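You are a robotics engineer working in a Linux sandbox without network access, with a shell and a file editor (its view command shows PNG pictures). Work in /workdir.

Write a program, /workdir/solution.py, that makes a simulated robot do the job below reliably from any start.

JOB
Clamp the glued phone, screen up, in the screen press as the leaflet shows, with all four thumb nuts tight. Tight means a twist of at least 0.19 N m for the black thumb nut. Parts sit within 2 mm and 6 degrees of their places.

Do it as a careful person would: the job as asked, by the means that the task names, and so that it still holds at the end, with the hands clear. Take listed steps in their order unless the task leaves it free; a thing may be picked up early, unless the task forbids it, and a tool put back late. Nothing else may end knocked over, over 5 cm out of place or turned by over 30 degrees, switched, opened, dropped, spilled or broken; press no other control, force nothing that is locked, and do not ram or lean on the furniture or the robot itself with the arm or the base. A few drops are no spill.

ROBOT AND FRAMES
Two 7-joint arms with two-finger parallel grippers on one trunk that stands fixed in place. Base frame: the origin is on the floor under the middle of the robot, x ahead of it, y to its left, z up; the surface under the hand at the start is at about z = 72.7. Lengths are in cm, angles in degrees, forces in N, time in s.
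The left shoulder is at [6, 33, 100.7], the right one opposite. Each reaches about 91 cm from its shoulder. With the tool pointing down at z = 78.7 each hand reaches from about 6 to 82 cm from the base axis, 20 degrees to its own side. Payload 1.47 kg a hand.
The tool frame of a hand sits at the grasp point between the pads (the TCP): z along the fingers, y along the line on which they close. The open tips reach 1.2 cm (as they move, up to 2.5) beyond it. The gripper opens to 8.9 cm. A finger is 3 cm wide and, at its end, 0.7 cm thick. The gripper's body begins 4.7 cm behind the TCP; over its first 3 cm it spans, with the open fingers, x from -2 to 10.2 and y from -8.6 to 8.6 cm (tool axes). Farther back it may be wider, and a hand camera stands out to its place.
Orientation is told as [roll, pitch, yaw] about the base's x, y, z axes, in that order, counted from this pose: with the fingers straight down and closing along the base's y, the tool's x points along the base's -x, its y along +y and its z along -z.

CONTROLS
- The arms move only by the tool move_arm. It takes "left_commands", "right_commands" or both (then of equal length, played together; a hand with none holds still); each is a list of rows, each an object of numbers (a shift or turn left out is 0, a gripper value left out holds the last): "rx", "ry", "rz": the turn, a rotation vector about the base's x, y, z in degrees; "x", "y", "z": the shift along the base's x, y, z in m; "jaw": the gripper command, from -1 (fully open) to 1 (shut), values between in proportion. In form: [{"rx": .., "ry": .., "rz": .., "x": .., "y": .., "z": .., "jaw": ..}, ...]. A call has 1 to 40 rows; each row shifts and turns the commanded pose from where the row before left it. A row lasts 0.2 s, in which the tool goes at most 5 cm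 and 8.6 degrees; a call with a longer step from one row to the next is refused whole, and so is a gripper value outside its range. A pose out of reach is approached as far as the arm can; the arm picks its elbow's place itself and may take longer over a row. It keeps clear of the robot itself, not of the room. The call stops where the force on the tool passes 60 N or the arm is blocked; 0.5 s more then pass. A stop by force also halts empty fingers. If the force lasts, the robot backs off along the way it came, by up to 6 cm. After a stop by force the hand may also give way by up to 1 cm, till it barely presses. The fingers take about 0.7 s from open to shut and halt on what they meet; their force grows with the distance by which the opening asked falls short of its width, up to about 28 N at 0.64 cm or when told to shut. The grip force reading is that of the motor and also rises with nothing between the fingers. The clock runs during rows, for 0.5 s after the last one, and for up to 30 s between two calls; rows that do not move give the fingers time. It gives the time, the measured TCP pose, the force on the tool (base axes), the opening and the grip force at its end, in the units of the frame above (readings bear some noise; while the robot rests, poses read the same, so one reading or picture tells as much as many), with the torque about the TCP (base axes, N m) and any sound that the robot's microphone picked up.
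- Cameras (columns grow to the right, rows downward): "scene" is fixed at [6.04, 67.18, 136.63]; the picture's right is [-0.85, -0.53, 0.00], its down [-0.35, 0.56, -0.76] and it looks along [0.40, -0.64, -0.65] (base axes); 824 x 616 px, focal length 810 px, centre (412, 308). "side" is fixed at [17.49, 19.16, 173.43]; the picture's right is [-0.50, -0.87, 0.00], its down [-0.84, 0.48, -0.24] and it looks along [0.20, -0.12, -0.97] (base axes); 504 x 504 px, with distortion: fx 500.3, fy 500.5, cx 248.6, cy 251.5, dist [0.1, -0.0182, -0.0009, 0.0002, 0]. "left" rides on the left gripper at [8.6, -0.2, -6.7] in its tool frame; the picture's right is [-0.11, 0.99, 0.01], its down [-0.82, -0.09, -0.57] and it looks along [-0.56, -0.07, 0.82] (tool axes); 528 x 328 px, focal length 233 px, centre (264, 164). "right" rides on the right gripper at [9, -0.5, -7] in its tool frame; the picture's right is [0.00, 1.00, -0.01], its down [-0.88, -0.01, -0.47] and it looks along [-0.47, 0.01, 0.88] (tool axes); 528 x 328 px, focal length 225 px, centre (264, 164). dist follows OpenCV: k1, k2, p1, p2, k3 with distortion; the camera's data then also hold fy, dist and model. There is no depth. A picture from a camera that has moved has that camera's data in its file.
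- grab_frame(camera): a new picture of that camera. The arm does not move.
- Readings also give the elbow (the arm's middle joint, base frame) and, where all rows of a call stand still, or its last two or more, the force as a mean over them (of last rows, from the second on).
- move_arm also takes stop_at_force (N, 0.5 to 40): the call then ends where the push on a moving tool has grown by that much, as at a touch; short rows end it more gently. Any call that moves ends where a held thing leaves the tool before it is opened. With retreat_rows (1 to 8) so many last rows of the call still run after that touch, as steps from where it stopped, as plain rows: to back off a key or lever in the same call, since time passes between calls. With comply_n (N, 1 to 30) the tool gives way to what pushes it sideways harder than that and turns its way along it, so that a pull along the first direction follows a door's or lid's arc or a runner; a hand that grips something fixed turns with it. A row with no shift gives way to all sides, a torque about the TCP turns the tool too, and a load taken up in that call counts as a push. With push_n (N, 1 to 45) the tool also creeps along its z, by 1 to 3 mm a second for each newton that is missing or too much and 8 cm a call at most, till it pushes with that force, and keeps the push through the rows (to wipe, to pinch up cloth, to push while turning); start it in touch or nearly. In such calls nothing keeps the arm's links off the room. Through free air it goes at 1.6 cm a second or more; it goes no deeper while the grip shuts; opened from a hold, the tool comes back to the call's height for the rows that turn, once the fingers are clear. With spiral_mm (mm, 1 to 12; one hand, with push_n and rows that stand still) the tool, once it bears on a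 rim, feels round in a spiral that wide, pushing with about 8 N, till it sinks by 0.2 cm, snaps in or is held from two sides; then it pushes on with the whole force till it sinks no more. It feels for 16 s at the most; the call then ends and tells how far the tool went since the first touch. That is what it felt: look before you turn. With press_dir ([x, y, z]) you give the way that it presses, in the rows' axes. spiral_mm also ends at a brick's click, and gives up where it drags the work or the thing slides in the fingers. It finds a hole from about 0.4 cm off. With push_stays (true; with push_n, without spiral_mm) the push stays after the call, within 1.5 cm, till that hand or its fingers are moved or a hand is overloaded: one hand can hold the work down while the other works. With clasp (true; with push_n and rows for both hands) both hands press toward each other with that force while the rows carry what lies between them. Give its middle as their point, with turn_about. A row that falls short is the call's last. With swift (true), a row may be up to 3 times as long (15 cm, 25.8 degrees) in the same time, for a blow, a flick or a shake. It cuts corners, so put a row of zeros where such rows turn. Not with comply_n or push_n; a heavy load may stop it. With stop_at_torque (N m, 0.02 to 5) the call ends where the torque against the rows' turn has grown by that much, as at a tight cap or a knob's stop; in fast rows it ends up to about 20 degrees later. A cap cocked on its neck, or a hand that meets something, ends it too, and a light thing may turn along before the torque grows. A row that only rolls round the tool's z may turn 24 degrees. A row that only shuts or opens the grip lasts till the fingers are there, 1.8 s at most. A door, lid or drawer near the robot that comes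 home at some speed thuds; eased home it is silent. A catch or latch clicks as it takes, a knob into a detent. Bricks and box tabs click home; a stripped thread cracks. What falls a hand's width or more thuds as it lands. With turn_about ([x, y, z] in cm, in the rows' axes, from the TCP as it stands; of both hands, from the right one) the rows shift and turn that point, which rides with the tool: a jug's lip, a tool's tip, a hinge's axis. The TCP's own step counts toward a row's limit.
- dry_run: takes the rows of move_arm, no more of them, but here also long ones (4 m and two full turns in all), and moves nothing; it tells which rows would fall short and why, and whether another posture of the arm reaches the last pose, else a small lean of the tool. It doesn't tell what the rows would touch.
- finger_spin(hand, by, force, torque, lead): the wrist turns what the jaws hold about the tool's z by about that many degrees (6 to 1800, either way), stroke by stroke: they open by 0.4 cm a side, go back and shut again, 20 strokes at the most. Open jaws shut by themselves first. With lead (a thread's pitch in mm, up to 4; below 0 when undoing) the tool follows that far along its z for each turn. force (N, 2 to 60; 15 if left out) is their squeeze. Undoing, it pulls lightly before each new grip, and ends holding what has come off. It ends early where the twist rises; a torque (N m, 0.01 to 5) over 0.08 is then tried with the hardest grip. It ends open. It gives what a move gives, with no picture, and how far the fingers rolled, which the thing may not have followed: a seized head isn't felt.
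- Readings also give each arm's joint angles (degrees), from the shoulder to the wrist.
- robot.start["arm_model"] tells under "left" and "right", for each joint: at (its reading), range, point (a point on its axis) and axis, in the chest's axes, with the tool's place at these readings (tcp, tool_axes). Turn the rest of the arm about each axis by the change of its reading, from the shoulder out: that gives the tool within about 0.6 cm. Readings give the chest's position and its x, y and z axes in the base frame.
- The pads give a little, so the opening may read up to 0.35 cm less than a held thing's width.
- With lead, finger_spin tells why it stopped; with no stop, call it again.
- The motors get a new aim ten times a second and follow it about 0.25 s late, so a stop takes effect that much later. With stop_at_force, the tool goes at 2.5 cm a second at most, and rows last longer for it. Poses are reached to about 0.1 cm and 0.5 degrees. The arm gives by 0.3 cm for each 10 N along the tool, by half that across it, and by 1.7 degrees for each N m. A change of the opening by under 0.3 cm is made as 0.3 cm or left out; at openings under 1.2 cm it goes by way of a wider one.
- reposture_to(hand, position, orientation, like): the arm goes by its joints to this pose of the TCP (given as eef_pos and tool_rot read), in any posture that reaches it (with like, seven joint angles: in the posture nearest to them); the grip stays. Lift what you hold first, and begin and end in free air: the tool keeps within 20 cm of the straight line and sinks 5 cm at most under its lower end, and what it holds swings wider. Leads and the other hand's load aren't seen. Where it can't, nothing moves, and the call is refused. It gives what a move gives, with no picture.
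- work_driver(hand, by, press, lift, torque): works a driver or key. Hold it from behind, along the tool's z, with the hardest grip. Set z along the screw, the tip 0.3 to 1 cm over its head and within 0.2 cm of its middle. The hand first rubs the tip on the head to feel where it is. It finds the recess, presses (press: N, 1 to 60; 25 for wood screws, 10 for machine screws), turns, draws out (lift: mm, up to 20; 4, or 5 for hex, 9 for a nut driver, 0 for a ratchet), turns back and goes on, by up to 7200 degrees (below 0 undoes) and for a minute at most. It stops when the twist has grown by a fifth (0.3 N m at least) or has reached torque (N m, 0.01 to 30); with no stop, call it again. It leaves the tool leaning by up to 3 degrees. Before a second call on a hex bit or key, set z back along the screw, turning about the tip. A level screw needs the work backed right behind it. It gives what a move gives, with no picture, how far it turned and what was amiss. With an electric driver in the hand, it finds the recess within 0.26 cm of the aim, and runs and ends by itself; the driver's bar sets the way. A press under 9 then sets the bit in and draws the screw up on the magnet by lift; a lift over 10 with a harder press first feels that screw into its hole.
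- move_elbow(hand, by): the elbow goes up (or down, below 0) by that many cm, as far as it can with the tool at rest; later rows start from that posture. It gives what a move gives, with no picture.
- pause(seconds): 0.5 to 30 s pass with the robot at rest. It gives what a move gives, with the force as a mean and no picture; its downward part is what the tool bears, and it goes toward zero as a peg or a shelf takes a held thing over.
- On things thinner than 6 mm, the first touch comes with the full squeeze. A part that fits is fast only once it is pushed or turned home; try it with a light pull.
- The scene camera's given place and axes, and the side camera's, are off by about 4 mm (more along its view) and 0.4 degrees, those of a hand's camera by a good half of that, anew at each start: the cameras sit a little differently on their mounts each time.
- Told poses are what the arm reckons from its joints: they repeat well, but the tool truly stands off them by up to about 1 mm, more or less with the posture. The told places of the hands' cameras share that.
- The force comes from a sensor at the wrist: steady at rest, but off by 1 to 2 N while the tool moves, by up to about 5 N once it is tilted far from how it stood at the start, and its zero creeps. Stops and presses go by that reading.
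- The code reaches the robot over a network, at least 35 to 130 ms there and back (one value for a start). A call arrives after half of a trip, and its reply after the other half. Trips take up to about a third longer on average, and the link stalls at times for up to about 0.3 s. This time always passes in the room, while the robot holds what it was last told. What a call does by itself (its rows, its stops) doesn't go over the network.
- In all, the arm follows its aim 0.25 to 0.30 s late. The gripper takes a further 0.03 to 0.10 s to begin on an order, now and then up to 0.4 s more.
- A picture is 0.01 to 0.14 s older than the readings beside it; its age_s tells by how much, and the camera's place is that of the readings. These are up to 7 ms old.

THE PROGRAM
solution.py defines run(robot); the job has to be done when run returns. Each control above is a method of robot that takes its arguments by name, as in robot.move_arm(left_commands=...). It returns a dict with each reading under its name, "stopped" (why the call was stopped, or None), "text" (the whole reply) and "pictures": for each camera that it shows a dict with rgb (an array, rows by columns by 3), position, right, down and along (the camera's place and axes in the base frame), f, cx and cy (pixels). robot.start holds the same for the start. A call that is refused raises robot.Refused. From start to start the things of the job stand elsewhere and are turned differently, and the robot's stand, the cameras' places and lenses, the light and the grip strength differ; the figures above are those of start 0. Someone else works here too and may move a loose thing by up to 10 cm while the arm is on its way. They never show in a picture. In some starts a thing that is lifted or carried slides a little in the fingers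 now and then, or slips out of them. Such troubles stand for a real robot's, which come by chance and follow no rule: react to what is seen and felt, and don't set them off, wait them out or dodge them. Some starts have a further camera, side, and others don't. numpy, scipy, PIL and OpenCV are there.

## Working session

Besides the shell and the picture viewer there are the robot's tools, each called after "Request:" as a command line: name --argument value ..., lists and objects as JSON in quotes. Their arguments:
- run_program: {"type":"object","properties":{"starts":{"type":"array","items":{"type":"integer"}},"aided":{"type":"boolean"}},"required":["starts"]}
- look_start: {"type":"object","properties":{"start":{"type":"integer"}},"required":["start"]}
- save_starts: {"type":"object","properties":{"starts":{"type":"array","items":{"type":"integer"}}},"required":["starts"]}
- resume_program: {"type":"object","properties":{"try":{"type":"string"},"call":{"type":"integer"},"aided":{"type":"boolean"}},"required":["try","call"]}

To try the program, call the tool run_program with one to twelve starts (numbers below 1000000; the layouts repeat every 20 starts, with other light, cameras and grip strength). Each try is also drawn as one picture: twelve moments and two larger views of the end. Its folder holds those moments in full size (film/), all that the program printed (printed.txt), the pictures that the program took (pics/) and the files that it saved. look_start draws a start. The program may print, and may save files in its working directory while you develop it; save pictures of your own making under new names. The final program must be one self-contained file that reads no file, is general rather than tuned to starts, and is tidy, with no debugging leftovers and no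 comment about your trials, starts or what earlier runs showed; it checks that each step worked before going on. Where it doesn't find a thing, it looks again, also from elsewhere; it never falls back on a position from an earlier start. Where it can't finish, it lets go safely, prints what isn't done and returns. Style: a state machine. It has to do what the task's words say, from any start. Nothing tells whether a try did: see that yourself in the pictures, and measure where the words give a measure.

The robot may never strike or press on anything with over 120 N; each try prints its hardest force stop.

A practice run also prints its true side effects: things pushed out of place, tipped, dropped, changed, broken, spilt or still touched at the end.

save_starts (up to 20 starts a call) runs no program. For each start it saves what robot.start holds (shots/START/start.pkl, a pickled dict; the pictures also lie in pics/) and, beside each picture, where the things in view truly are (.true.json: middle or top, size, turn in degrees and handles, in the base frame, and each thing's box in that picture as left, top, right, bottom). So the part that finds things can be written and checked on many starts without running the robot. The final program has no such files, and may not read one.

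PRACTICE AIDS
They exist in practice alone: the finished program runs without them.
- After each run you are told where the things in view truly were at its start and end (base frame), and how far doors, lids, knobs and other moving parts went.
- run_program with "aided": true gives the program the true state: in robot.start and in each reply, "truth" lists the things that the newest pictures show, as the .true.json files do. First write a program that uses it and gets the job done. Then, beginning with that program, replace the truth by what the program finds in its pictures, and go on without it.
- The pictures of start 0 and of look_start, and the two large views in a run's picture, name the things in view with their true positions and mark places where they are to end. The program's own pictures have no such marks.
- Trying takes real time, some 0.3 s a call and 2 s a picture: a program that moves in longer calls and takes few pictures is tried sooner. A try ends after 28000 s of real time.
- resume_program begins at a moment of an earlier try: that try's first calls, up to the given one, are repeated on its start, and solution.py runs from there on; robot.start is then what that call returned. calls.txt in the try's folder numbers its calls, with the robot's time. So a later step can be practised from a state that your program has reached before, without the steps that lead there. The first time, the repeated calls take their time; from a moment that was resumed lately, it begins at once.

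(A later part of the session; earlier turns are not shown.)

```bash
cd /workdir && cat src/p2_models.py; cat sm.sh lg.sh last.py
```

```text
# ---------------------------------------------------------------- models

class Shape:
    """Upright blocks and posts with marks on them: their edges and their surface."""

    def __init__(self):
        # An edge sample: point, step along the edge, normals of both faces, and the
        # height of the side face where the edge shows against that face too.
        self.edges = np.zeros((0, 13))
        self.solids = np.zeros((0, 8))  # middle, half sizes, whether round, whether clear
        self.cloud = np.zeros((0, 3))

    def _edge(self, points, steps, face, side, rim=0.0):
        columns = [np.broadcast_to(c, points.shape) for c in (points, steps, face, side)]
        self.edges = np.vstack([self.edges, np.c_[np.hstack(columns), [rim] * len(points)]])

    def line(self, a, b, face=Z, side=Z, rim=0.0, step=0.25):
        a, b = np.array(a, float), np.array(b, float)
        count = int(np.clip(np.linalg.norm(b - a) / step, 3, 100))
        points = a + np.outer(np.arange(count) + 0.5, b - a) / count
        self._edge(points, (b - a) / count, face, side, rim)
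        return self

    def ring(self, x, y, z, radius, face=Z, outline=False, rim=0.0):
        out = compass(int(12 + 20 * radius))
        steps = np.cross(Z, out) * 2 * np.pi * radius / len(out)
        self._edge([x, y, z] + out * radius, steps, face, out if outline else face, rim)
        return self

    def frame(self, x, y, z, hx, hy, corner=0.1, face=Z, outline=False, rim=0.0):
        for out, far, half in ((X, hx, hy), (-X, hx, hy), (Y, hy, hx), (-Y, hy, hx)):
            middle, along = [x, y, z] + out * far, np.cross(Z, out) * (half - corner)
            self.line(middle - along, middle + along, face, out if outline else face, rim)
        return self

    def block(self, x, y, hx, hy, low, high, corner=0.1, rim=False, clear=False):
        self.frame(x, y, high, hx, hy, corner, Z, True, rim * (high - low))
        self.frame(x, y, low, hx, hy, corner, -Z, True)
        if high - low > 1.5:
            for a, b in CORNERS:
                foot = np.array([x + a * (hx - 0.04), y + b * (hy - 0.04), low + 0.2])
                self.line(foot, foot + Z * (high - low - 0.4), a * X, b * Y)
        solid = [x, y, (low + high) / 2, hx, hy, (high - low) / 2, False, clear]
        self.solids = np.vstack([self.solids, solid])
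        xs, ys = spread(-hx, hx, 0.5), spread(-hy, hy, 0.5)
        points = np.vstack([lattice(xs, [-hy, hy], [low, high]),
                            lattice([-hx, hx], ys, [low, high]),
                            lattice(xs[2:-1:2], ys[2:-1:2], [low, high])])
        self.cloud = np.vstack([self.cloud, points + [x, y, 0]])
        return self

    def post(self, x, y, radius, low, high, chamfer=0.0, rim=False):
        self.ring(x, y, high - chamfer, radius, Z, True, rim * (high - low))
        self.ring(x, y, low + chamfer, radius, -Z, True)
        solid = [x, y, (low + high) / 2, radius, radius, (high - low) / 2 - chamfer, True, False]
        self.solids = np.vstack([self.solids, solid])
        out = compass(int(6 + 10 * radius)) * radius
        self.cloud = np.vstack([self.cloud] + [out + [x, y, z] for z in spread(low, high, 1)])
        return self

    def add(self, other, offset=(0, 0, 0), scale=1.0):
        edges, solids = other.edges.copy(), other.solids.copy()
        for rows in (edges, solids):
            rows[:, :6] *= np.resize(scale, 6)
            rows[:, :3] += offset
        self.edges = np.vstack([self.edges, edges])
        self.solids = np.vstack([self.solids, solids])
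        self.cloud = np.vstack([self.cloud, other.cloud * scale + offset])
        return self

    def scaled(self, scale):
        return Shape().add(self, scale=scale)

    @property
    def middle(self):
        return (self.cloud.min(0) + self.cloud.max(0)) / 2

    def hides(self, points, eye, grow=-0.01):
        """Which of the points the shape covers, seen from the eye."""
        hidden = np.zeros(len(points), bool)
        ray = eye - points + 1e-9
        for solid in self.solids[self.solids[:, 7] == 0]:
            start, half = points - solid[:3], solid[3:6] + grow
            a, b = (-half - start) / ray, (half - start) / ray
            enter = np.maximum(np.minimum(a, b).max(1), 0)
            leave = np.minimum(np.maximum(a, b).min(1), 1)
            if solid[6]:
                square = (ray[:, :2] ** 2).sum(1)
                nearest = -(start[:, :2] * ray[:, :2]).sum(1) / square
                chord = nearest ** 2 - ((start[:, :2] ** 2).sum(1) - half[0] ** 2) / square
                chord = np.sqrt(np.maximum(chord, 0))
                enter = np.maximum(enter, nearest - chord)
                leave = np.minimum(leave, nearest + chord)
            hidden |= enter < leave
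        return hidden

    def edges_from(self, eye, focal):
        """Points and steps of the edges that a camera at the eye sees."""
        edges = self.edges
        look = eye - edges[:, :3]
        face, side = (look * edges[:, 6:9]).sum(1), (look * edges[:, 9:12]).sum(1)
        mark = (edges[:, 6:9] == edges[:, 9:12]).all(1)
        apart = edges[:, 12] * side * focal / (look ** 2).sum(1) > 3
        seen = [edges[(face * side < 0) | ((face > 0) & (mark | apart)), :6]]
        for x, y, z, radius, _, half in self.solids[self.solids[:, 6] > 0, :6]:
            toward = (eye - [x, y, z]) * [1, 1, 0]
            cosine = radius / max(np.linalg.norm(toward), 1e-6)
            count = int(2 * half / 0.15)
            if cosine < 0.9 and count:
                heights = np.outer(((np.arange(count) + 0.5) * 2 / count - 1) * half, Z)
                for sine in np.sqrt(1 - cosine ** 2) * np.array([-1, 1]):
                    out = cosine * unit(toward) + sine * np.cross(Z, unit(toward))
                    seen.append(np.c_[[x, y, z] + radius * out + heights, [Z * 0.15] * count])
        seen = np.vstack(seen)
        return seen[~self.hides(seen[:, :3], eye)]


# The kit at scale 1. Its frame: the middle of the press's top face, x toward the leaflet.
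CORNERS = ((1, 1), (-1, -1), (1, -1), (-1, 1))
STUDS = [(5.63 * a, 4.66 * b) for a, b in CORNERS]
HOLES = [(6.99, 0.0), (-6.99, 0.0)]
HOLE_DEPTH = 0.89
THREAD, PITCH = 0.82, 0.125  # a nut slides down its stud till it is THREAD above the washer
TABLE_GUESS = 72.7  # the height of the table that the job tells; pictures refine it
STUD_TOP, TRAY_TOP, TABLE_TOP = 4.64, -1.335, -2.09
TRAY = (-2.385, 0.12, 14.39, 33.96)  # middle and half sizes, as for those below
PRESS = (0.0, 0.0, 8.925, 6.395)
LABEL = (11.1, 27.0, 0.8, 6.1)
RISERS = [(1.05, 12.6, 5.8, 1.92), (2.0, 21.6, 4.62, 1.92), (1.05, 30.1, 5.8, 1.92),
          (3.65, -16.5, 4.35, 3.35)]
RISER_TOP = -0.56
PEG_ROW = (-10.45, -16.42, -22.39, -28.36)
WASHER_PEGS = [(-7.8, y) for y in PEG_ROW]
SLEEVE_PEGS = [(-12.0, y) for y in (10.5, 15.85, 21.2, 26.5)]
SOCKETS = [(-13.1, 3.8), (-13.1, -3.8)]
LEAFLET_HALF, LEAFLET_HEIGHT, LEAFLET_LEAN = 20.5, 30.0, 30.0
HEIGHTS = dict(dowel=2.62, mould=0.47, phone=0.76, pad=0.57, sleeve=1.87, plate=0.76,
               washer=0.4, nut=1.45)


def press_shape():
    shape = Shape().block(*PRESS, TRAY_TOP + 0.1, 0, rim=True)
    for x, y in STUDS:
        shape.post(x, y, 0.38, -0.1, STUD_TOP, chamfer=0.08).ring(x, y, STUD_TOP, 0.275)
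    for x, y in HOLES:
        shape.ring(x, y, 0, 0.405)
    return shape


def tray_shape():
    return Shape().block(*TRAY, TABLE_TOP, TRAY_TOP, rim=True)


def holders_shape():
    """The pegs, sockets and risers that are fixed on the tray."""
    shape = Shape()
    for x, y in WASHER_PEGS:
        shape.post(x, y, 0.7, TRAY_TOP, RISER_TOP).post(x, y, 0.33, RISER_TOP, -0.15)
    for y in PEG_ROW:
        shape.post(-13.35, y, 0.3, TRAY_TOP, -0.4)
    for x, y in SLEEVE_PEGS:
        shape.post(x, y, 0.33, TRAY_TOP, -0.2)
    for x, y in SOCKETS:
        shape.post(x, y, 0.8, TRAY_TOP, -0.5)
    for riser in RISERS:
        shape.block(*riser, TRAY_TOP, RISER_TOP)
    return shape


def leaflet_shape():
    """The leaning card; its origin is the middle of its lower edge."""
    up = turned(Y * LEAFLET_LEAN)[:3, 2]
    front, across = np.cross(up, Y), Y * LEAFLET_HALF
    shape = Shape().line(-across, across, front, front)
    for foot in (-across, across):
        shape.line(foot, foot + up * LEAFLET_HEIGHT, front, front)
    grid = lattice(spread(0, LEAFLET_HEIGHT, 1.5), spread(-LEAFLET_HALF, LEAFLET_HALF, 1.5))
    shape.cloud = grid @ [up, Y]
    return shape


def part_shape(kind):
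    """A part; its origin is the middle of its underside, x its long axis."""
    shape, top = Shape(), HEIGHTS[kind]
    if kind == "dowel":
        shape.post(0, 0, 0.375, 0, top, chamfer=0.08)
    elif kind == "sleeve":
        shape.post(0, 0, 0.85, 0, top, rim=True).ring(0, 0, top, 0.43).ring(0, 0, 0, 0.43, -Z)
    elif kind == "washer":
        shape.post(0, 0, 1.045, 0, top, rim=True).ring(0, 0, top, 0.445)
    elif kind == "nut":
        shape.post(0, 0, 1.4, 0.5, top).post(0, 0, 0.8, 0, 0.5)
        shape.ring(0, 0, top, 0.38).ring(0, 0, top, 0.61)
    elif kind == "phone":
        shape.block(0, 0, 5.87, 2.78, 0, top, corner=0.7, rim=True)
        shape.frame(-0.204, 0, top, 4.835, 2.506)  # the screen; the earpiece is toward +x
    elif kind == "plate":
        shape.block(0, 0, 7.35, 6.1, 0, top, corner=0.6, clear=True)
        shape.block(0, 0, 2.86, 0.71, top, 2.85)
    elif kind == "pad":
        shape.block(0, 0, 7.92, 2.7, 0, top, corner=0.7)
    elif kind == "mould":
        shape.block(0, 0, 7.92, 2.8, 0, top, corner=0.7)
        for a, b in CORNERS:
            shape.block(4.25 * a, 3.02 * b, 0.68, 0.18, 0, 0.76)
        for a in (-1, 1):
            shape.block(6.1 * a, 0, 0.15, 2.1, top, 0.76)
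    if kind in ("mould", "pad"):
        for x, y in HOLES:
            shape.ring(x, y, top, 0.45 if kind == "pad" else 0.425)
    return shape


def lying(kind, scale):
    """The pose of a round part on its side, along x, in the frame of the spot under it."""
    return (shifted(Z * WIDTHS[kind] * scale / 2) @ turned(Y * 90)
            @ shifted(-Z * HEIGHTS[kind] * scale / 2))


def overturned(kind, scale):
    """The same for a round part that is upside down."""
    return turned(X * 180, Z * HEIGHTS[kind] * scale / 2)


def tip_reach(width):
    """How far the fingertips reach beyond the TCP at an opening."""
    return np.sqrt(5.37 ** 2 - (width / 2 - 0.927) ** 2) - 2.896


def finger_outline(width):
    """The fingers' edges that the hand's camera sees against the room, in the tool frame."""
    shape = Shape()
    for a, b in (((-1.368, 0.017, -3.2), (-1.368, 0.017, -0.5)),
                 ((-1.1, 0.017, 0), (1.0, 0.017, 0)),
                 ((1.577, 0.27, 0), (1.577, 0.52, 0)),
                 ((1.7, 0.693, -0.4), (1.7, 0.693, -1.3)),
                 ((0.894, 1.391, -2.0), (0.894, 1.391, -3.1))):
        for side in (-1, 1):
            ends = (np.array([a, b]) + [0, width / 2, tip_reach(width)]) * [1, side, 1]
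            shape.line(*ends, X, X, step=0.1)
    return shape


def finger_boxes(width, play=0.0):
    """Fingers and knuckles in the tool frame (middles, half sizes), as they open by play."""
    gap, tip = width / 2, tip_reach(width)
    return np.array([(0, side * (gap + hy + play / 4), tip - back, hx, hy + play / 4, hz)
                     for side in (-1, 1) for back, hx, hy, hz in (
                         (0.8, 1.55, 0.35, 0.8), (2.7, 1.6, 0.5, 1.1),
                         (4.9, 1.7, 1.4, 1.1), (7.5, 1.7, 2.3, 1.5))])


def finger_shape(width):
    shape = Shape()
    shape.solids = np.pad(finger_boxes(width), ((0, 0), (0, 2)))
    return shape


SKIN = 0.16  # fingertips touch a surface when pictures put them this far above it
HAND_BOXES = np.array([(8.9, 0, -6.9, 1.8, 2.2, 1.2),  # camera
                       (8.0, 0, -11.0, 4.3, 2.2, 3.5),  # its back and bracket
                       (0, 0, -7.5, 3.2, 5.8, 2.5),  # housing
                       (0, 0, -20.0, 4.4, 6.2, 10.0),  # wrist
                       (-5.4, 0, -12.6, 1.7, 2.2, 2.7)])  # box on the housing's back


#!/bin/bash
# summary of the last (or given) batch
n=${1:-$(ls /workdir/runs | tail -1 | cut -c1-3)}
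for d in /workdir/runs/${n}_*; do echo "== $(basename $d) $(grep STATE $d/log.txt | sed -n '1p;$p' | tr '\n' ' ')"; grep "SETBACK\|SLID\|dry" $d/log.txt | cut -c1-150; done
#!/bin/bash
d=${1:-$(ls /workdir/runs | tail -1)}
grep -v "STATE\|the force on the tool changed" /workdir/runs/$d/log.txt | sed 's/; the commanded pose.*//; s/  */ /g; s/\[ /[/g; s/ \]/]/g' | cut -c1-190
import sys,glob,pickle,cv2
from montage import montage
d=sys.argv[1];F=sorted(glob.glob(f'runs/{d}/v*.pkl'))
if len(sys.argv)>3 or int(sys.argv[2])>0: F=[f for f in F if str(int(f[-8:-4])) in sys.argv[2:]]
else: F=F[int(sys.argv[2]):]
montage([list(pickle.load(open(f,'rb'))['pictures'].values())[0]['rgb'][...,::-1] for f in F],'tmp/m.png',2 if len(F)<5 else 3,1.4 if len(F)<3 else 1.0,[f[-8:-4] for f in F])
```

```bash
cd /workdir && ./lg.sh 043_start144 | awk '/MOVE pad/{f=1} /MOVE sleeve/{f=0} f' | grep -v stock | head -90
```

```text
[315] MOVE pad left 1.977 relays 0 [63.88 31.24 74.1] yaw/lean [187. 10. 187. 10.] seat 0
[317] seen [-0.01 0.04 0.] 0.0 [0.97 0.96] [-0. -0. 0.] 0.932
[319] seen [-0.07 0. 0.] 0.0 [0.96 0.96] [0.03 0.02 0.] 0.91
[321] down [-0.05 -0.04 -0.04] False
[322] grip -0.618 0.3 [-0.3 -0.2 0.7]
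[325] pad end [-0.14 -0.03 0.41] [0. 12.51 -0.01] 0.957
[325] press [-0. -0. 0.] [0. 0. 0.] 0.0 0
[325] press [-0. -0. 0.] [0. 0. 0.] 0.0 0
[325] SETBACK the press is not where it was seen 
[328] pad end [-0.15 -0.04 0.42] [-0. 12.77 0.01] 0.958
[328] press [-0. -0. 0.] [0. 0. 0.] 0.0 0
[328] press [-0. -0. 0.] [0. 0. 0.] 0.0 0
[328] SETBACK the press is not where it was seen 
[332] put down [-0.02 -0.08 -0.49]
[354] tuck right 21 10 0.067
[355] again [0.17 -0.12 0.] -0.04 0.846 0
[358] MOVE pad left 2.026 relays 0 [63.98 31.28 74.1] yaw/lean [187. 0. 187. 0.] seat 0
[360] seen [-0.04 0.02 0.] 0.0 [0.96 0.95] [-0. 0. 0.] 0.918
[362] seen [-0.08 0. 0.] 0.0 [0.94 0.95] [0.09 0.03 0.] 0.894
[364] down [0.01 -0.05 0.08] False
[365] grip -0.588 0.5 [0. 0. 1.2]
[368] pad end [-0.1 -0.03 0.42] [0. 13.53 -0.03] 0.874
[368] press [0.17 -0.07 0.] [0.01 -0.08 0.24] 0.959 202
[371] pad end [-0.1 -0.06 0.38] [0.01 12.2 -0.08] 0.789
[371] press [0. 0.01 0.] [-0.2 -0. -0.12] 0.941 564
[385] entry [-0.07 0.02 0.39] [-0.09 -0.11 0.04] depth 0.491 [-0.3 -0.5 1.3] 780.5
[387] spiral [0.39 0.5 -0.04] [-0.4 0.75 0.84] depth 0.491 [-3. -1.7 9.2] 798.0
[393] touch left [0.14 -0.01 0.6] -200.0 20.0
[398] touch left [0.04 0.04 0.61] -200.0 20.0
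[398] SETBACK the pad is not home 
[420] tuck right 22 15 0.081
[421] again [0.01 -0.06 0.] -0.018 0.842 0
[424] MOVE pad left 2.081 relays 0 [67.23 1.19 76.32] yaw/lean [191. 10. 187. 10.] seat 0
[426] tuck left 21 14 0.035
[427] seen [0.02 0.09 0.01] 1.407 [0.83 0.93] [-0. 0. -0.03] 0.77
[429] seen [-0.07 0. -0.26] 1.639 [0.76 0.93] [-0.26 -0.05 -0.15] 0.696
[431] down [0.05 0.01 0.02] False
[432] grip -0.558 0.1 [-0.2 -0.2 1.3]
[435] pad end [-0.18 -0.03 0.76] [-0.01 11.42 0.11] 0.869
[435] press [0.07 0.11 0.] [0.01 -0.02 -0.58] 0.895 141
[438] pad end [-0.14 -0.03 0.85] [-0.01 8.11 0.15] 0.957
[438] press [-0.05 -0.13 0.] [-0.09 -0.09 0.65] 0.917 537
[446] entry [-0. 0.04 0.54] [0.07 0.21 -0.12] depth 0.491 [-0.3 -0.3 1.4] 942.0
[448] spiral [0.67 0.61 0.06] [-0.5 0.04 -2.32] depth 0.491 [-5.2 0.6 9.4] 954.9
[454] touch left [0.14 0. 0.62] -200.0 20.0
[459] touch left [0.02 0.01 0.65] -200.0 20.0
[459] SETBACK the pad is not home 
[471] tuck left 22 16 0.014
[482] tuck right 24 18 0.099
[483] again [0.02 -0.08 0.] -0.084 0.853 0
[486] MOVE pad left 12.977 relays 1 [67.28 1.16 76.31] yaw/lean [193. 10. 187. 10.] seat None
[488] tuck left 22 14 0.051
[489] seen [-0.04 0.15 0.09] 1.109 [0.78 0.92] [0.01 0. 0.] 0.718
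[491] seen [-0.06 0. -0.29] 1.88 [0.75 0.92] [-0.17 -0.04 -0.03] 0.767
[493] down [-0. 0.05 -0.06] False
[494] grip -0.588 0.1 [-0.2 -0.6 1.3]
[497] pad end [-0.24 0. 0.72] [-0.01 11.65 0.14] 0.926
[500] pad end [-0.26 -0.06 0.66] [-0.01 12.84 0.1] 0.956
[502] put down [0.02 -0.05 -0.45]
[505] MOVE pad left 2.976 relays 0 [63.9 31.19 74.1] yaw/lean [187. 10. 187. 10.] seat 0
[507] seen [0.03 -0.08 0.] 0.0 [0.97 0.96] [0. -0. 0.] 0.932
[509] seen [-0.04 0.02 0.] 0.0 [0.95 0.96] [0.05 0.03 0.] 0.904
[511] down [-0.04 -0.13 -0.03] False
[512] grip -0.588 0.9 [-0.5 -0.5 0.9]
[515] pad end [-0.16 -0.04 0.64] [0.01 13.16 -0.08] 0.943
[515] press [0.06 0.13 0.] [0.01 -0.04 -0.69] 0.911 148
[518] pad end [-0.15 -0.05 0.64] [0.01 11.46 -0.07] 0.997
[518] press [-0.03 -0.09 0.] [-0.07 -0.08 0.61] 0.914 530
[525] entry [-0.01 0.02 0.29] [-0.28 -0.14 0.1] depth 0.511 [-0.7 -0.8 1.4] 1135.1
[526] sunk [0.03 -0. -0.02] [-0.18 -0.12 0.11] depth 0.511 [-1.8 0.1 4.8] 1137.5
[530] tuck left 21 11 0.022
[533] touch left [0.03 -0.08 0.43] -200.0 20.0
[538] touch left [-0.07 0.02 0.05] -200.0 20.0
[542] touch left [-0. -0.05 0.09] -220.0 0.0
[545] press [-0.03 -0.06 0.] [-0.2 -0.08 -0.05] 0.952 899
[545] check pad [0.26 0.12 0.] [-0.36 0.46 0.85] 0.907 1196.8
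[548] press [0.02 -0.01 0.] [-0.15 -0.14 -0.01] 0.945 697
[548] check pad [0.18 0.08 0.] [0.08 -0.25 0.66] 0.799 1199.4
```

```bash
cd /workdir && for s in 148 147; do ./lg.sh 043_start$s | awk '/MOVE plate/{f=1} /MOVE washer/{f=0} f' | grep -v stock | head -40; echo; done; for d in runs/04[13]_*; do ./lg.sh $(basename $d) | awk '/MOVE plate/{f=1} /MOVE washer/{f=0} f' | grep "entry\|sunk\|ledge\|spiral" | sed "s/^/$(basename $d | cut -c10-) /" | cut -c1-110; done
```

```text
[436] MOVE plate right 0.314 relays 0 [53.78 -41.53 75.24] yaw/lean [233. 3. 176. 0.] seat 0
[438] seen [-0.09 0.06 0.05] 3.725 [0.95 0.92] [-0. -0. -0.] 0.894
[440] seen [-0.02 -0.04 -0.01] 3.685 [0.93 0.92] [-0.01 0.03 0.] 0.853
[442] down [0.01 -0.05 0.09] False
[443] grip 0.131 27.0 [-0.4 -0.3 1.3]
[446] held [0.01 0.01 0.02] [-0.04 -0.15 -0.09] 0.919 [0. 0.01 0.02] [-0.05 -0.16 -0.09] 0.918
[446] press [0.06 -0.13 0.] [0. -0.1 -0.03] 0.921 781
[449] held [0.01 0. 0.] [0.03 -0.15 0.11] 0.876 [0.01 0. -0.] [0.03 -0.17 0.12] 0.876
[449] press [0. 0.01 0.] [-0.05 0.04 -0.02] 0.874 834
[462] entry [-0.05 -0.01 2.74] [-0.01 0.02 -0.04] depth 2.689 [-0.7 -0.6 -0.6] 939.2
[469] entry [0.1 -0. 2.71] [-0.01 0.02 -0.04] depth 2.689 [-0.7 -0.6 -0.8] 948.0
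[473] entry [0.06 0.08 2.48] [-0.01 0.02 -0.04] depth 2.689 [-0.6 -0.5 -0.7] 953.1
[474] sunk [-0.02 0.06 0.72] [-0.01 0.02 -0.04] depth 2.689 [-0.6 -0.4 -0.6] 957.3
[475] stop: stopped in row 3 (right hand): the force on the tool passed its limit at 62 N (the readings are from after the stop)
[475] ledge [0.09 0.06 -0.02] [-0.12 -0.08 -0.04] depth 2.689 [-0.7 -0.8 -0.8] 959.1
[480] press [0.04 -0.02 0.] [-0.04 -0.07 0.03] 0.918 813
[480] check plate [0.06 0.07 0.] [0.16 0.13 0.08] 0.925 964.7

[431] MOVE plate right 0.329 relays 0 [45.22 -27.46 74.85] yaw/lean [249. 0. 182. 0.] seat 0
[433] seen [-0.04 0. 0.] 0.0 [0.94 0.96] [0. 0. 0.] 0.893
[435] seen [-0.06 -0.08 0.] 0.0 [0.92 0.93] [0.03 0.03 0.] 0.813
[437] down [0.01 -0.04 0.01] False
[438] grip 0.146 23.6 [0.4 -1. -0.2]
[441] held [0.02 -0.02 -0.02] [0.14 0.19 0.04] 0.919 [0.16 -0.01 -0.07] [0.14 0.01 0.03] 0.943
[441] press [0.1 -0.05 0.] [0.04 -0.1 0.01] 0.952 822
[444] held [0.01 0.01 0.] [-0.06 -0.03 -0.03] 0.922 [0.11 0.02 0.02] [-0.37 -0.73 0.27] 0.852
[444] press [-0.02 -0.01 0.] [0.03 -0.09 0.01] 0.931 861
[456] entry [0.01 -0.05 1.75] [0.07 0.04 -0.07] depth 2.777 [0.1 -1.3 -2.1] 918.5
[457] sunk [0.03 -0.06 0.71] [0.09 -0.46 -0.07] depth 2.777 [0.1 -0.3 3.3] 922.2
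[458] ledge [0.07 -0.02 0.27] [-0.44 -3.07 -1.49] depth 2.777 [-0.4 5.1 5.] 939.0
[459] SETBACK the plate did not go down 
[462] held [0.02 0.01 0.11] [0.68 -2.4 -0.29] 0.934 [-0.02 0. 0.15] [0.7 -2.5 -0.29] 0.941
[462] press [0.02 -0.03 0.] [0. -0.04 -0.12] 0.957 823
[465] held [0.01 -0.03 0.02] [0.09 -0.12 0.03] 0.93 [-0. -0.03 0.04] [0.09 -0.12 0.03] 0.941
[465] press [0.03 0.03 0.] [0.03 -0.04 -0.01] 0.956 864
[477] entry [0.02 0.01 1.6] [-0.16 0.15 0.12] depth 2.777 [0.2 -0.8 -2.3] 963.6
[478] sunk [0.05 -0.06 0.15] [0.21 0.77 0.23] depth 2.777 [1.9 -0.8 -0.6] 967.1
[483] press [-0. -0.01 0.] [0.05 -0.03 -0.02] 0.955 880
[483] check plate [-0.05 -0.01 0.] [0.23 0.71 -0.15] 0.821 972.9

120 [364] entry [-0.02 0.03 1.82] [-0.16 -0.11 -0.03] depth 2.764 [0.1 0.1 -1.4] 662.6
120 [365] sunk [0.01 0.07 0.07] [-0.06 0.08 -0.03] depth 2.764 [-0.6 0.3 3.3] 666.2
121 [553] entry [-0.01 0.05 1.91] [0.1 0.23 -0.09] depth 2.83 [0.3 0.5 -1.9] 1034.2
121 [554] sunk [-0.07 0.03 0.01] [-0.09 0.35 0.01] depth 2.83 [0.6 0.9 1.] 1038.0
124 [364] entry [0.02 0.03 1.77] [-0.42 -0.07 -0.13] depth 2.82 [0.4 0.5 -1.6] 663.6
124 [365] sunk [-0.06 0.04 0.06] [0.32 0.43 -0.03] depth 2.82 [0.5 0.4 0.6] 667.2
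128 [459] entry [0.04 -0.01 2.15] [-0.22 -0.41 -0.16] depth 2.686 [3.2 -0.1 -1.2] 815.5
128 [460] sunk [0.05 0. 0.19] [-0.47 0.22 -0.25] depth 2.686 [1.8 0.1 2.5] 819.4
130 [437] entry [0.03 -0. 1.9] [-0.32 -0.08 0.] depth 2.736 [0.1 0.5 -1.5] 817.9
130 [438] sunk [0.08 0.05 0.03] [-0.12 -0.07 0.] depth 2.736 [-1.5 -0.1 3.9] 821.9
132 [426] entry [0.02 0. 1.52] [0.09 0.42 -0.07] depth 2.647 [0.2 -0.1 -1.6] 764.2
132 [427] sunk [0.06 0.04 0.02] [0.27 0.05 0.03] depth 2.647 [0.4 -0.1 3.6] 767.7
133 [425] entry [-0.02 -0.02 2.15] [0.14 0.16 0.09] depth 2.808 [0.2 0.4 -1.7] 781.9
133 [426] sunk [0.06 -0.01 0.03] [0.34 -0.58 -0.01] depth 2.808 [-1. -0.5 4.9] 785.9
134 [430] entry [-0.03 0.01 1.81] [-0.35 -0.04 -0.05] depth 2.675 [0.4 0.2 -1.] 748.1
134 [431] sunk [0.06 0.01 0.03] [-0.3 -0.25 -0.05] depth 2.675 [0.4 0. 3.2] 751.8
136 [377] entry [-0.01 -0.06 1.69] [0.09 -0.13 -0.01] depth 2.711 [1.3 -0.6 -3.] 674.4
136 [378] sunk [-0.01 -0.02 0.45] [0.28 -0.43 0.09] depth 2.711 [0.2 -1.6 4.5] 678.0
136 [379] ledge [-0.06 0.03 -0.] [0.13 -2.33 -0.11] depth 2.711 [2.3 -0.6 5.5] 694.8
138 [355] entry [0.02 0.01 2.15] [0.03 -0.07 0.1] depth 2.853 [-0.1 0. -2.1] 681.4
138 [356] sunk [0.06 -0.02 0.19] [-0.08 -0.15 -0.] depth 2.853 [-1.7 -0.7 3.8] 685.4
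141 [526] entry [-0.03 0. 1.75] [-0.34 -0.14 0.12] depth 2.828 [-0.2 1.2 -1.8] 1006.9
141 [527] sunk [-0.01 0.02 0.07] [-0.64 -0.12 0.02] depth 2.828 [-2.4 0.3 2.9] 1010.5
144 [669] entry [0.06 -0.06 1.78] [-0.07 -0.08 -0.05] depth 2.831 [0. 0.2 -2.5] 1419.1
144 [670] sunk [0.04 0.02 0.06] [0.36 -0.32 -0.05] depth 2.831 [0.6 0.3 2.6] 1422.8
145 [533] entry [0.04 0.01 1.89] [0.29 0.58 0.05] depth 2.7 [0.1 0.7 -1.6] 1064.9
145 [534] sunk [0.07 0.02 -0.] [0.18 0.09 -0.05] depth 2.7 [-2.1 0.5 4.8] 1068.8
147 [456] entry [0.01 -0.05 1.75] [0.07 0.04 -0.07] depth 2.777 [0.1 -1.3 -2.1] 918.5
147 [457] sunk [0.03 -0.06 0.71] [0.09 -0.46 -0.07] depth 2.777 [0.1 -0.3 3.3] 922.2
147 [458] ledge [0.07 -0.02 0.27] [-0.44 -3.07 -1.49] depth 2.777 [-0.4 5.1 5.] 939.0
147 [477] entry [0.02 0.01 1.6] [-0.16 0.15 0.12] depth 2.777 [0.2 -0.8 -2.3] 963.6
147 [478] sunk [0.05 -0.06 0.15] [0.21 0.77 0.23] depth 2.777 [1.9 -0.8 -0.6] 967.1
148 [462] entry [-0.05 -0.01 2.74] [-0.01 0.02 -0.04] depth 2.689 [-0.7 -0.6 -0.6] 939.2
148 [469] entry [0.1 -0. 2.71] [-0.01 0.02 -0.04] depth 2.689 [-0.7 -0.6 -0.8] 948.0
148 [473] entry [0.06 0.08 2.48] [-0.01 0.02 -0.04] depth 2.689 [-0.6 -0.5 -0.7] 953.1
148 [474] sunk [-0.02 0.06 0.72] [-0.01 0.02 -0.04] depth 2.689 [-0.6 -0.4 -0.6] 957.3
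148 [475] ledge [0.09 0.06 -0.02] [-0.12 -0.08 -0.04] depth 2.689 [-0.7 -0.8 -0.8] 959.1
149 [536] entry [0.01 0.04 2.23] [-0.02 0.14 -0.07] depth 2.663 [0.6 0. -0.9] 1058.6
149 [537] sunk [0.12 0.03 0.07] [0.06 -0.26 0.03] depth 2.663 [2.9 -0.6 -0.7] 1062.6
150 [490] entry [0.05 0.01 1.78] [-0.35 0.24 -0.01] depth 2.738 [0. -0.2 -2.] 938.5
150 [491] sunk [0.04 0.03 0.] [-0.13 -0.14 0.08] depth 2.738 [0.3 -0.1 2.5] 942.1
152 [519] entry [-0. 0.02 1.69] [0.01 0.12 0.03] depth 2.644 [-0.7 0.4 -1.1] 1044.3
152 [520] sunk [0.1 0.08 0.07] [0.01 0.12 0.03] depth 2.644 [-0.9 0.1 3.9] 1047.9
154 [498] entry [0. 0.01 1.36] [0.03 -0.26 -0.14] depth 2.677 [0.2 0.4 -1.7] 954.3
154 [499] sunk [0.08 0.06 0.04] [0.03 -0.26 -0.04] depth 2.677 [-1.9 -1.7 5.2] 957.5
158 [494] entry [0.02 -0.06 2.02] [0.23 -0.1 0.04] depth 2.851 [-0.3 -0.2 -2.2] 937.1
158 [495] sunk [0.02 -0.02 -0.04] [-0.19 0.55 0.04] depth 2.851 [-3.5 -1.3 5.4] 940.9
```

```bash
cd /workdir && sed -n 470,478p runs/043_start148/calls.txt | cut -c1-400; grep -h "passed its limit" runs/0[34]*/log.txt | cut -c1-120; grep -l "passed its limit" runs/0[34]*/log.txt; for d in runs/0{39,41,43}_*; do ./lg.sh $(basename $d) | awk '/MOVE pad/{f=1} /MOVE sleeve/{f=0} f' | grep "entry\|sunk\|ledge\|spiral\|touch\|SETB" | sed "s/^/$(basename $d | cut -c10-) /" | sed 's/\] \[.*depth/] d/' | cut -c1-70 | tr '\n' '|'; echo; done | sed 's/[0-9]* \[[0-9]*\] //2g; s/ -[0-9]*\.0 [0-9]*\.0//g; s/touch \(left\|right\)/t/g' | cut -c1-330
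```

```text
470 948.0 s grab_frame
471 949.3 s move_arm
472 950.5 s move_arm
473 953.1 s move_arm
474 957.3 s move_arm
475 959.1 s move_arm
476 960.1 s move_arm
477 961.9 s move_arm
478 963.3 s move_arm
[77]   stop: stopped in row 24 (right hand): the force on the tool passed its limit at 60 N (the readings are from after
[109]   stop: stopped in row 10 (right hand): the force on the tool passed its limit at 63 N (the readings are from afte
[81]   stop: stopped in row 9 (left hand): the force on the tool passed its limit at 135 N (the readings are from after 
[145]   stop: stopped in row 3 (right hand): the force on the tool passed its limit at 60 N (the readings are from after
[101]   stop: stopped in row 13 (left hand): the force on the tool passed its limit at 60 N (the readings are from after
[475]   stop: stopped in row 3 (right hand): the force on the tool passed its limit at 62 N (the readings are from after
runs/031_start17/log.txt
runs/032_start13/log.txt
runs/034_start1/log.txt
runs/034_start5/log.txt
runs/039_start102/log.txt
runs/043_start148/log.txt
100 [241] entry [-0.03 -0.06 0.14] d 0.479 [-1.4 0.5 4.5] 464.5|t [0.05 0.04 0.09]|t [-0.02 -0.05 0.12]|
101 [342] entry [0.04 -0.03 0.14] d 0.491 [-0.7 0.9 4.] 585.1|t [0.11 0.07 0.01]|t [0.01 -0.01 0.13]|
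102 [236] entry [0.06 -0.02 0.22] d 0.475 [1. 0.7 3.1] 493.8|t [0.02 0.02 0.1]|t [-0.02 -0.07 0.09]|
103 [212] entry [0.02 -0.05 0.12] d 0.492 [-1.1 1.1 3.5] 383.5|t [0.04 0.07 0.01]|t [-0.01 -0.06 0.12]|
104 [235] entry [0.04 -0.03 0.05] d 0.491 [-1.9 0.8 3.6] 455.7|t [0.07 -0.09 0.02]|t [0.06 -0.02 0.11]|
105 [364] entry [0. -0.04 0.11] d 0.468 [-0.4 0.4 3.4] 757.3|t [0.14 0.06 0.06]|t [-0.01 0.12 0.1]|
106 [316] entry [0.07 -0.03 0.16] d 0.492 [1. -0.5 2.7] 589.5|t [0.02 -0.01 0.12]|t [0.07 -0.04 0.11]|
108 [245] entry [-0. -0. 0.11] d 0.465 [-0.7 0. 2.6] 461.9|t [-0.03 0.03 0.12]|t [0.02 0.01 0.09]|
109 [218] entry [0. -0.02 0.16] d 0.46 [-0.9 0.6 3.7] 455.4|t [-0.01 0.05 0.1]|t [0.07 0.01 0.09]|
114 [244] entry [0.07 -0.04 0.09] d 0.464 [1.6 0.1 3.2] 470.2|t [0.04 -0.03 0.03]|t [0.05 0.04 0.11]|
117 [254] entry [0.02 -0.06 0.09] d 0.496 [-0.4 -0.4 2.8] 503.2|t [-0.02 -0.03 0.11]|t [0.08 -0. 0.09]|

120 [230] entry [0.03 -0.02 0.21] d 0.479 [-0.7 0.6 3.5] 422.3|t [-0.01 0.03 0.11]|t [-0.07 -0.03 0.1]|
121 [346] SETBACK the pad is not seen in the fingers |SETBACK the pad is not seen in the fingers |entry [0.07 -0.03 0.08] d 0.491 [-2. 1.1 3.6] 768.7|t [0.06 0.04 0.01]|t [0. 0.05 0.09]|
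124 [234] entry [0.02 0.01 0.18] d 0.489 [-0.6 0.4 3.7] 442.5|t [-0. -0.05 0.07]|t [0.02 -0.08 0.14]|

128 [300] entry [0.02 0.08 0.12] d 0.465 [-1. -0.1 2.9] 538.8|t [0.03 0.01 0.36]|t [0.01 0.05 0.1]|t [-0.04 -0.09 0.08]|
130 [234] entry [-0.02 -0.06 0.12] d 0.474 [-0.9 1.2 3.1] 445.8|t [-0.03 0.06 0.09]|t [-0.02 -0.01 0.1]|
132 [282] entry [0.01 -0.02 0.15] d 0.458 [-0.4 -0.6 2.7] 492.8|t [0.11 -0.02 -0.06]|t [0.01 -0.07 0.1]|
133 [237] entry [0.05 -0.02 0.16] d 0.487 [0.8 -0.3 3.] 422.2|t [0.03 0.02 0.1]|t [0.01 -0.03 0.15]|
134 [287] entry [-0.01 -0.07 0.14] d 0.463 [-1.9 0.5 3.5] 475.2|t [0.07 -0.11 0.02]|t [0.03 -0. 0.1]|
136 [217] entry [0.02 0.02 0.1] d 0.469 [-0.9 0.5 3.6] 394.6|t [0.04 -0.07 0.09]|t [-0.05 -0.11 0.08]|
138 [203] entry [0.13 0.09 0.11] d 0.495 [-0.6 0.9 4.6] 387.2|t [-0. 0.03 0.14]|t [0.03 -0.08 0.1]|
139 [227] SETBACK the pad is not seen in the fingers |SETBACK the pad is not seen in the fingers |entry [0.03 -0.08 0.09] d 0.471 [-0.7 1.4 3.8] 541.0|t [0.06 -0.04 0.08]|t [-0.07 0.07 0.1]|
141 [369] entry [0.02 -0.04 0.2] d 0.49 [0.9 -0.1 3.5] 732.0|t [0.03 -0.06 -0.01]|t [0.04 0.02 0.12]|
144 [325] SETBACK the press is not where it was seen |SETBACK the press is not where it was seen |entry [-0.07 0.02 0.39] d 0.491 [-0.3 -0.5 1.3] 780.5|spiral [0.39 0.5 -0.04] d 0.491 [-3. -1.7 9.2] 798.0|t [0.14 -0.01 0.6]|t [0.04 0.04 0.61]|SETBACK the pad is not home |entry [-0. 0.04 0.54] d 0.491 [-0.3 -0.3 1.4] 942.0|spiral
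145 [358] entry [0.02 -0.04 0.19] d 0.467 [0.1 -0.8 2.5] 725.5|t [-0.04 0.06 0.06]|t [0.01 0.13 0.08]|
147 [324] entry [0.06 -0.06 0.09] d 0.481 [-0.6 -0.9 3.5] 676.6|t [-0.03 0.03 0.27]|t [-0.03 -0.01 0.08]|
148 [323] entry [-0. -0.07 0.29] d 0.465 [-0.2 -0.6 0.8] 657.6|spiral [0.11 0.11 0.13] d 0.465 [-2.6 -0.4 9.8] 675.0|t [-0.06 -0.01 0.1]|t [0.01 -0.02 0.11]|
149 [349] entry [-0. -0.02 0.09] d 0.461 [0.1 -0.3 3.1] 706.4|t [0.02 0.04 0.22]|t [0.01 -0.02 0.08]|
150 [317] entry [0.05 -0.03 0.12] d 0.474 [-1. 1. 3.1] 613.0|t [0.08 -0.04 0.12]|t [0.03 0.01 0.09]|
152 [387] entry [0.02 -0.03 0.17] d 0.457 [0.3 0.2 2.9] 801.3|t [0.11 -0.03 0.05]|t [-0.11 -0.07 0.09]|

154 [316] entry [-0.01 -0.01 0.18] d 0.463 [-0.3 1.1 3.4] 600.6|t [0.08 -0.04 0.5]|t [0.11 -0.02 -0.]|t [0.11 0.02 0.1]|
158 [330] entry [0.02 -0.12 0.11] d 0.495 [-1.3 1.3 3.4] 642.0|t [0.03 -0.07 0.14]|t [-0.02 0.02 0.13]|
```

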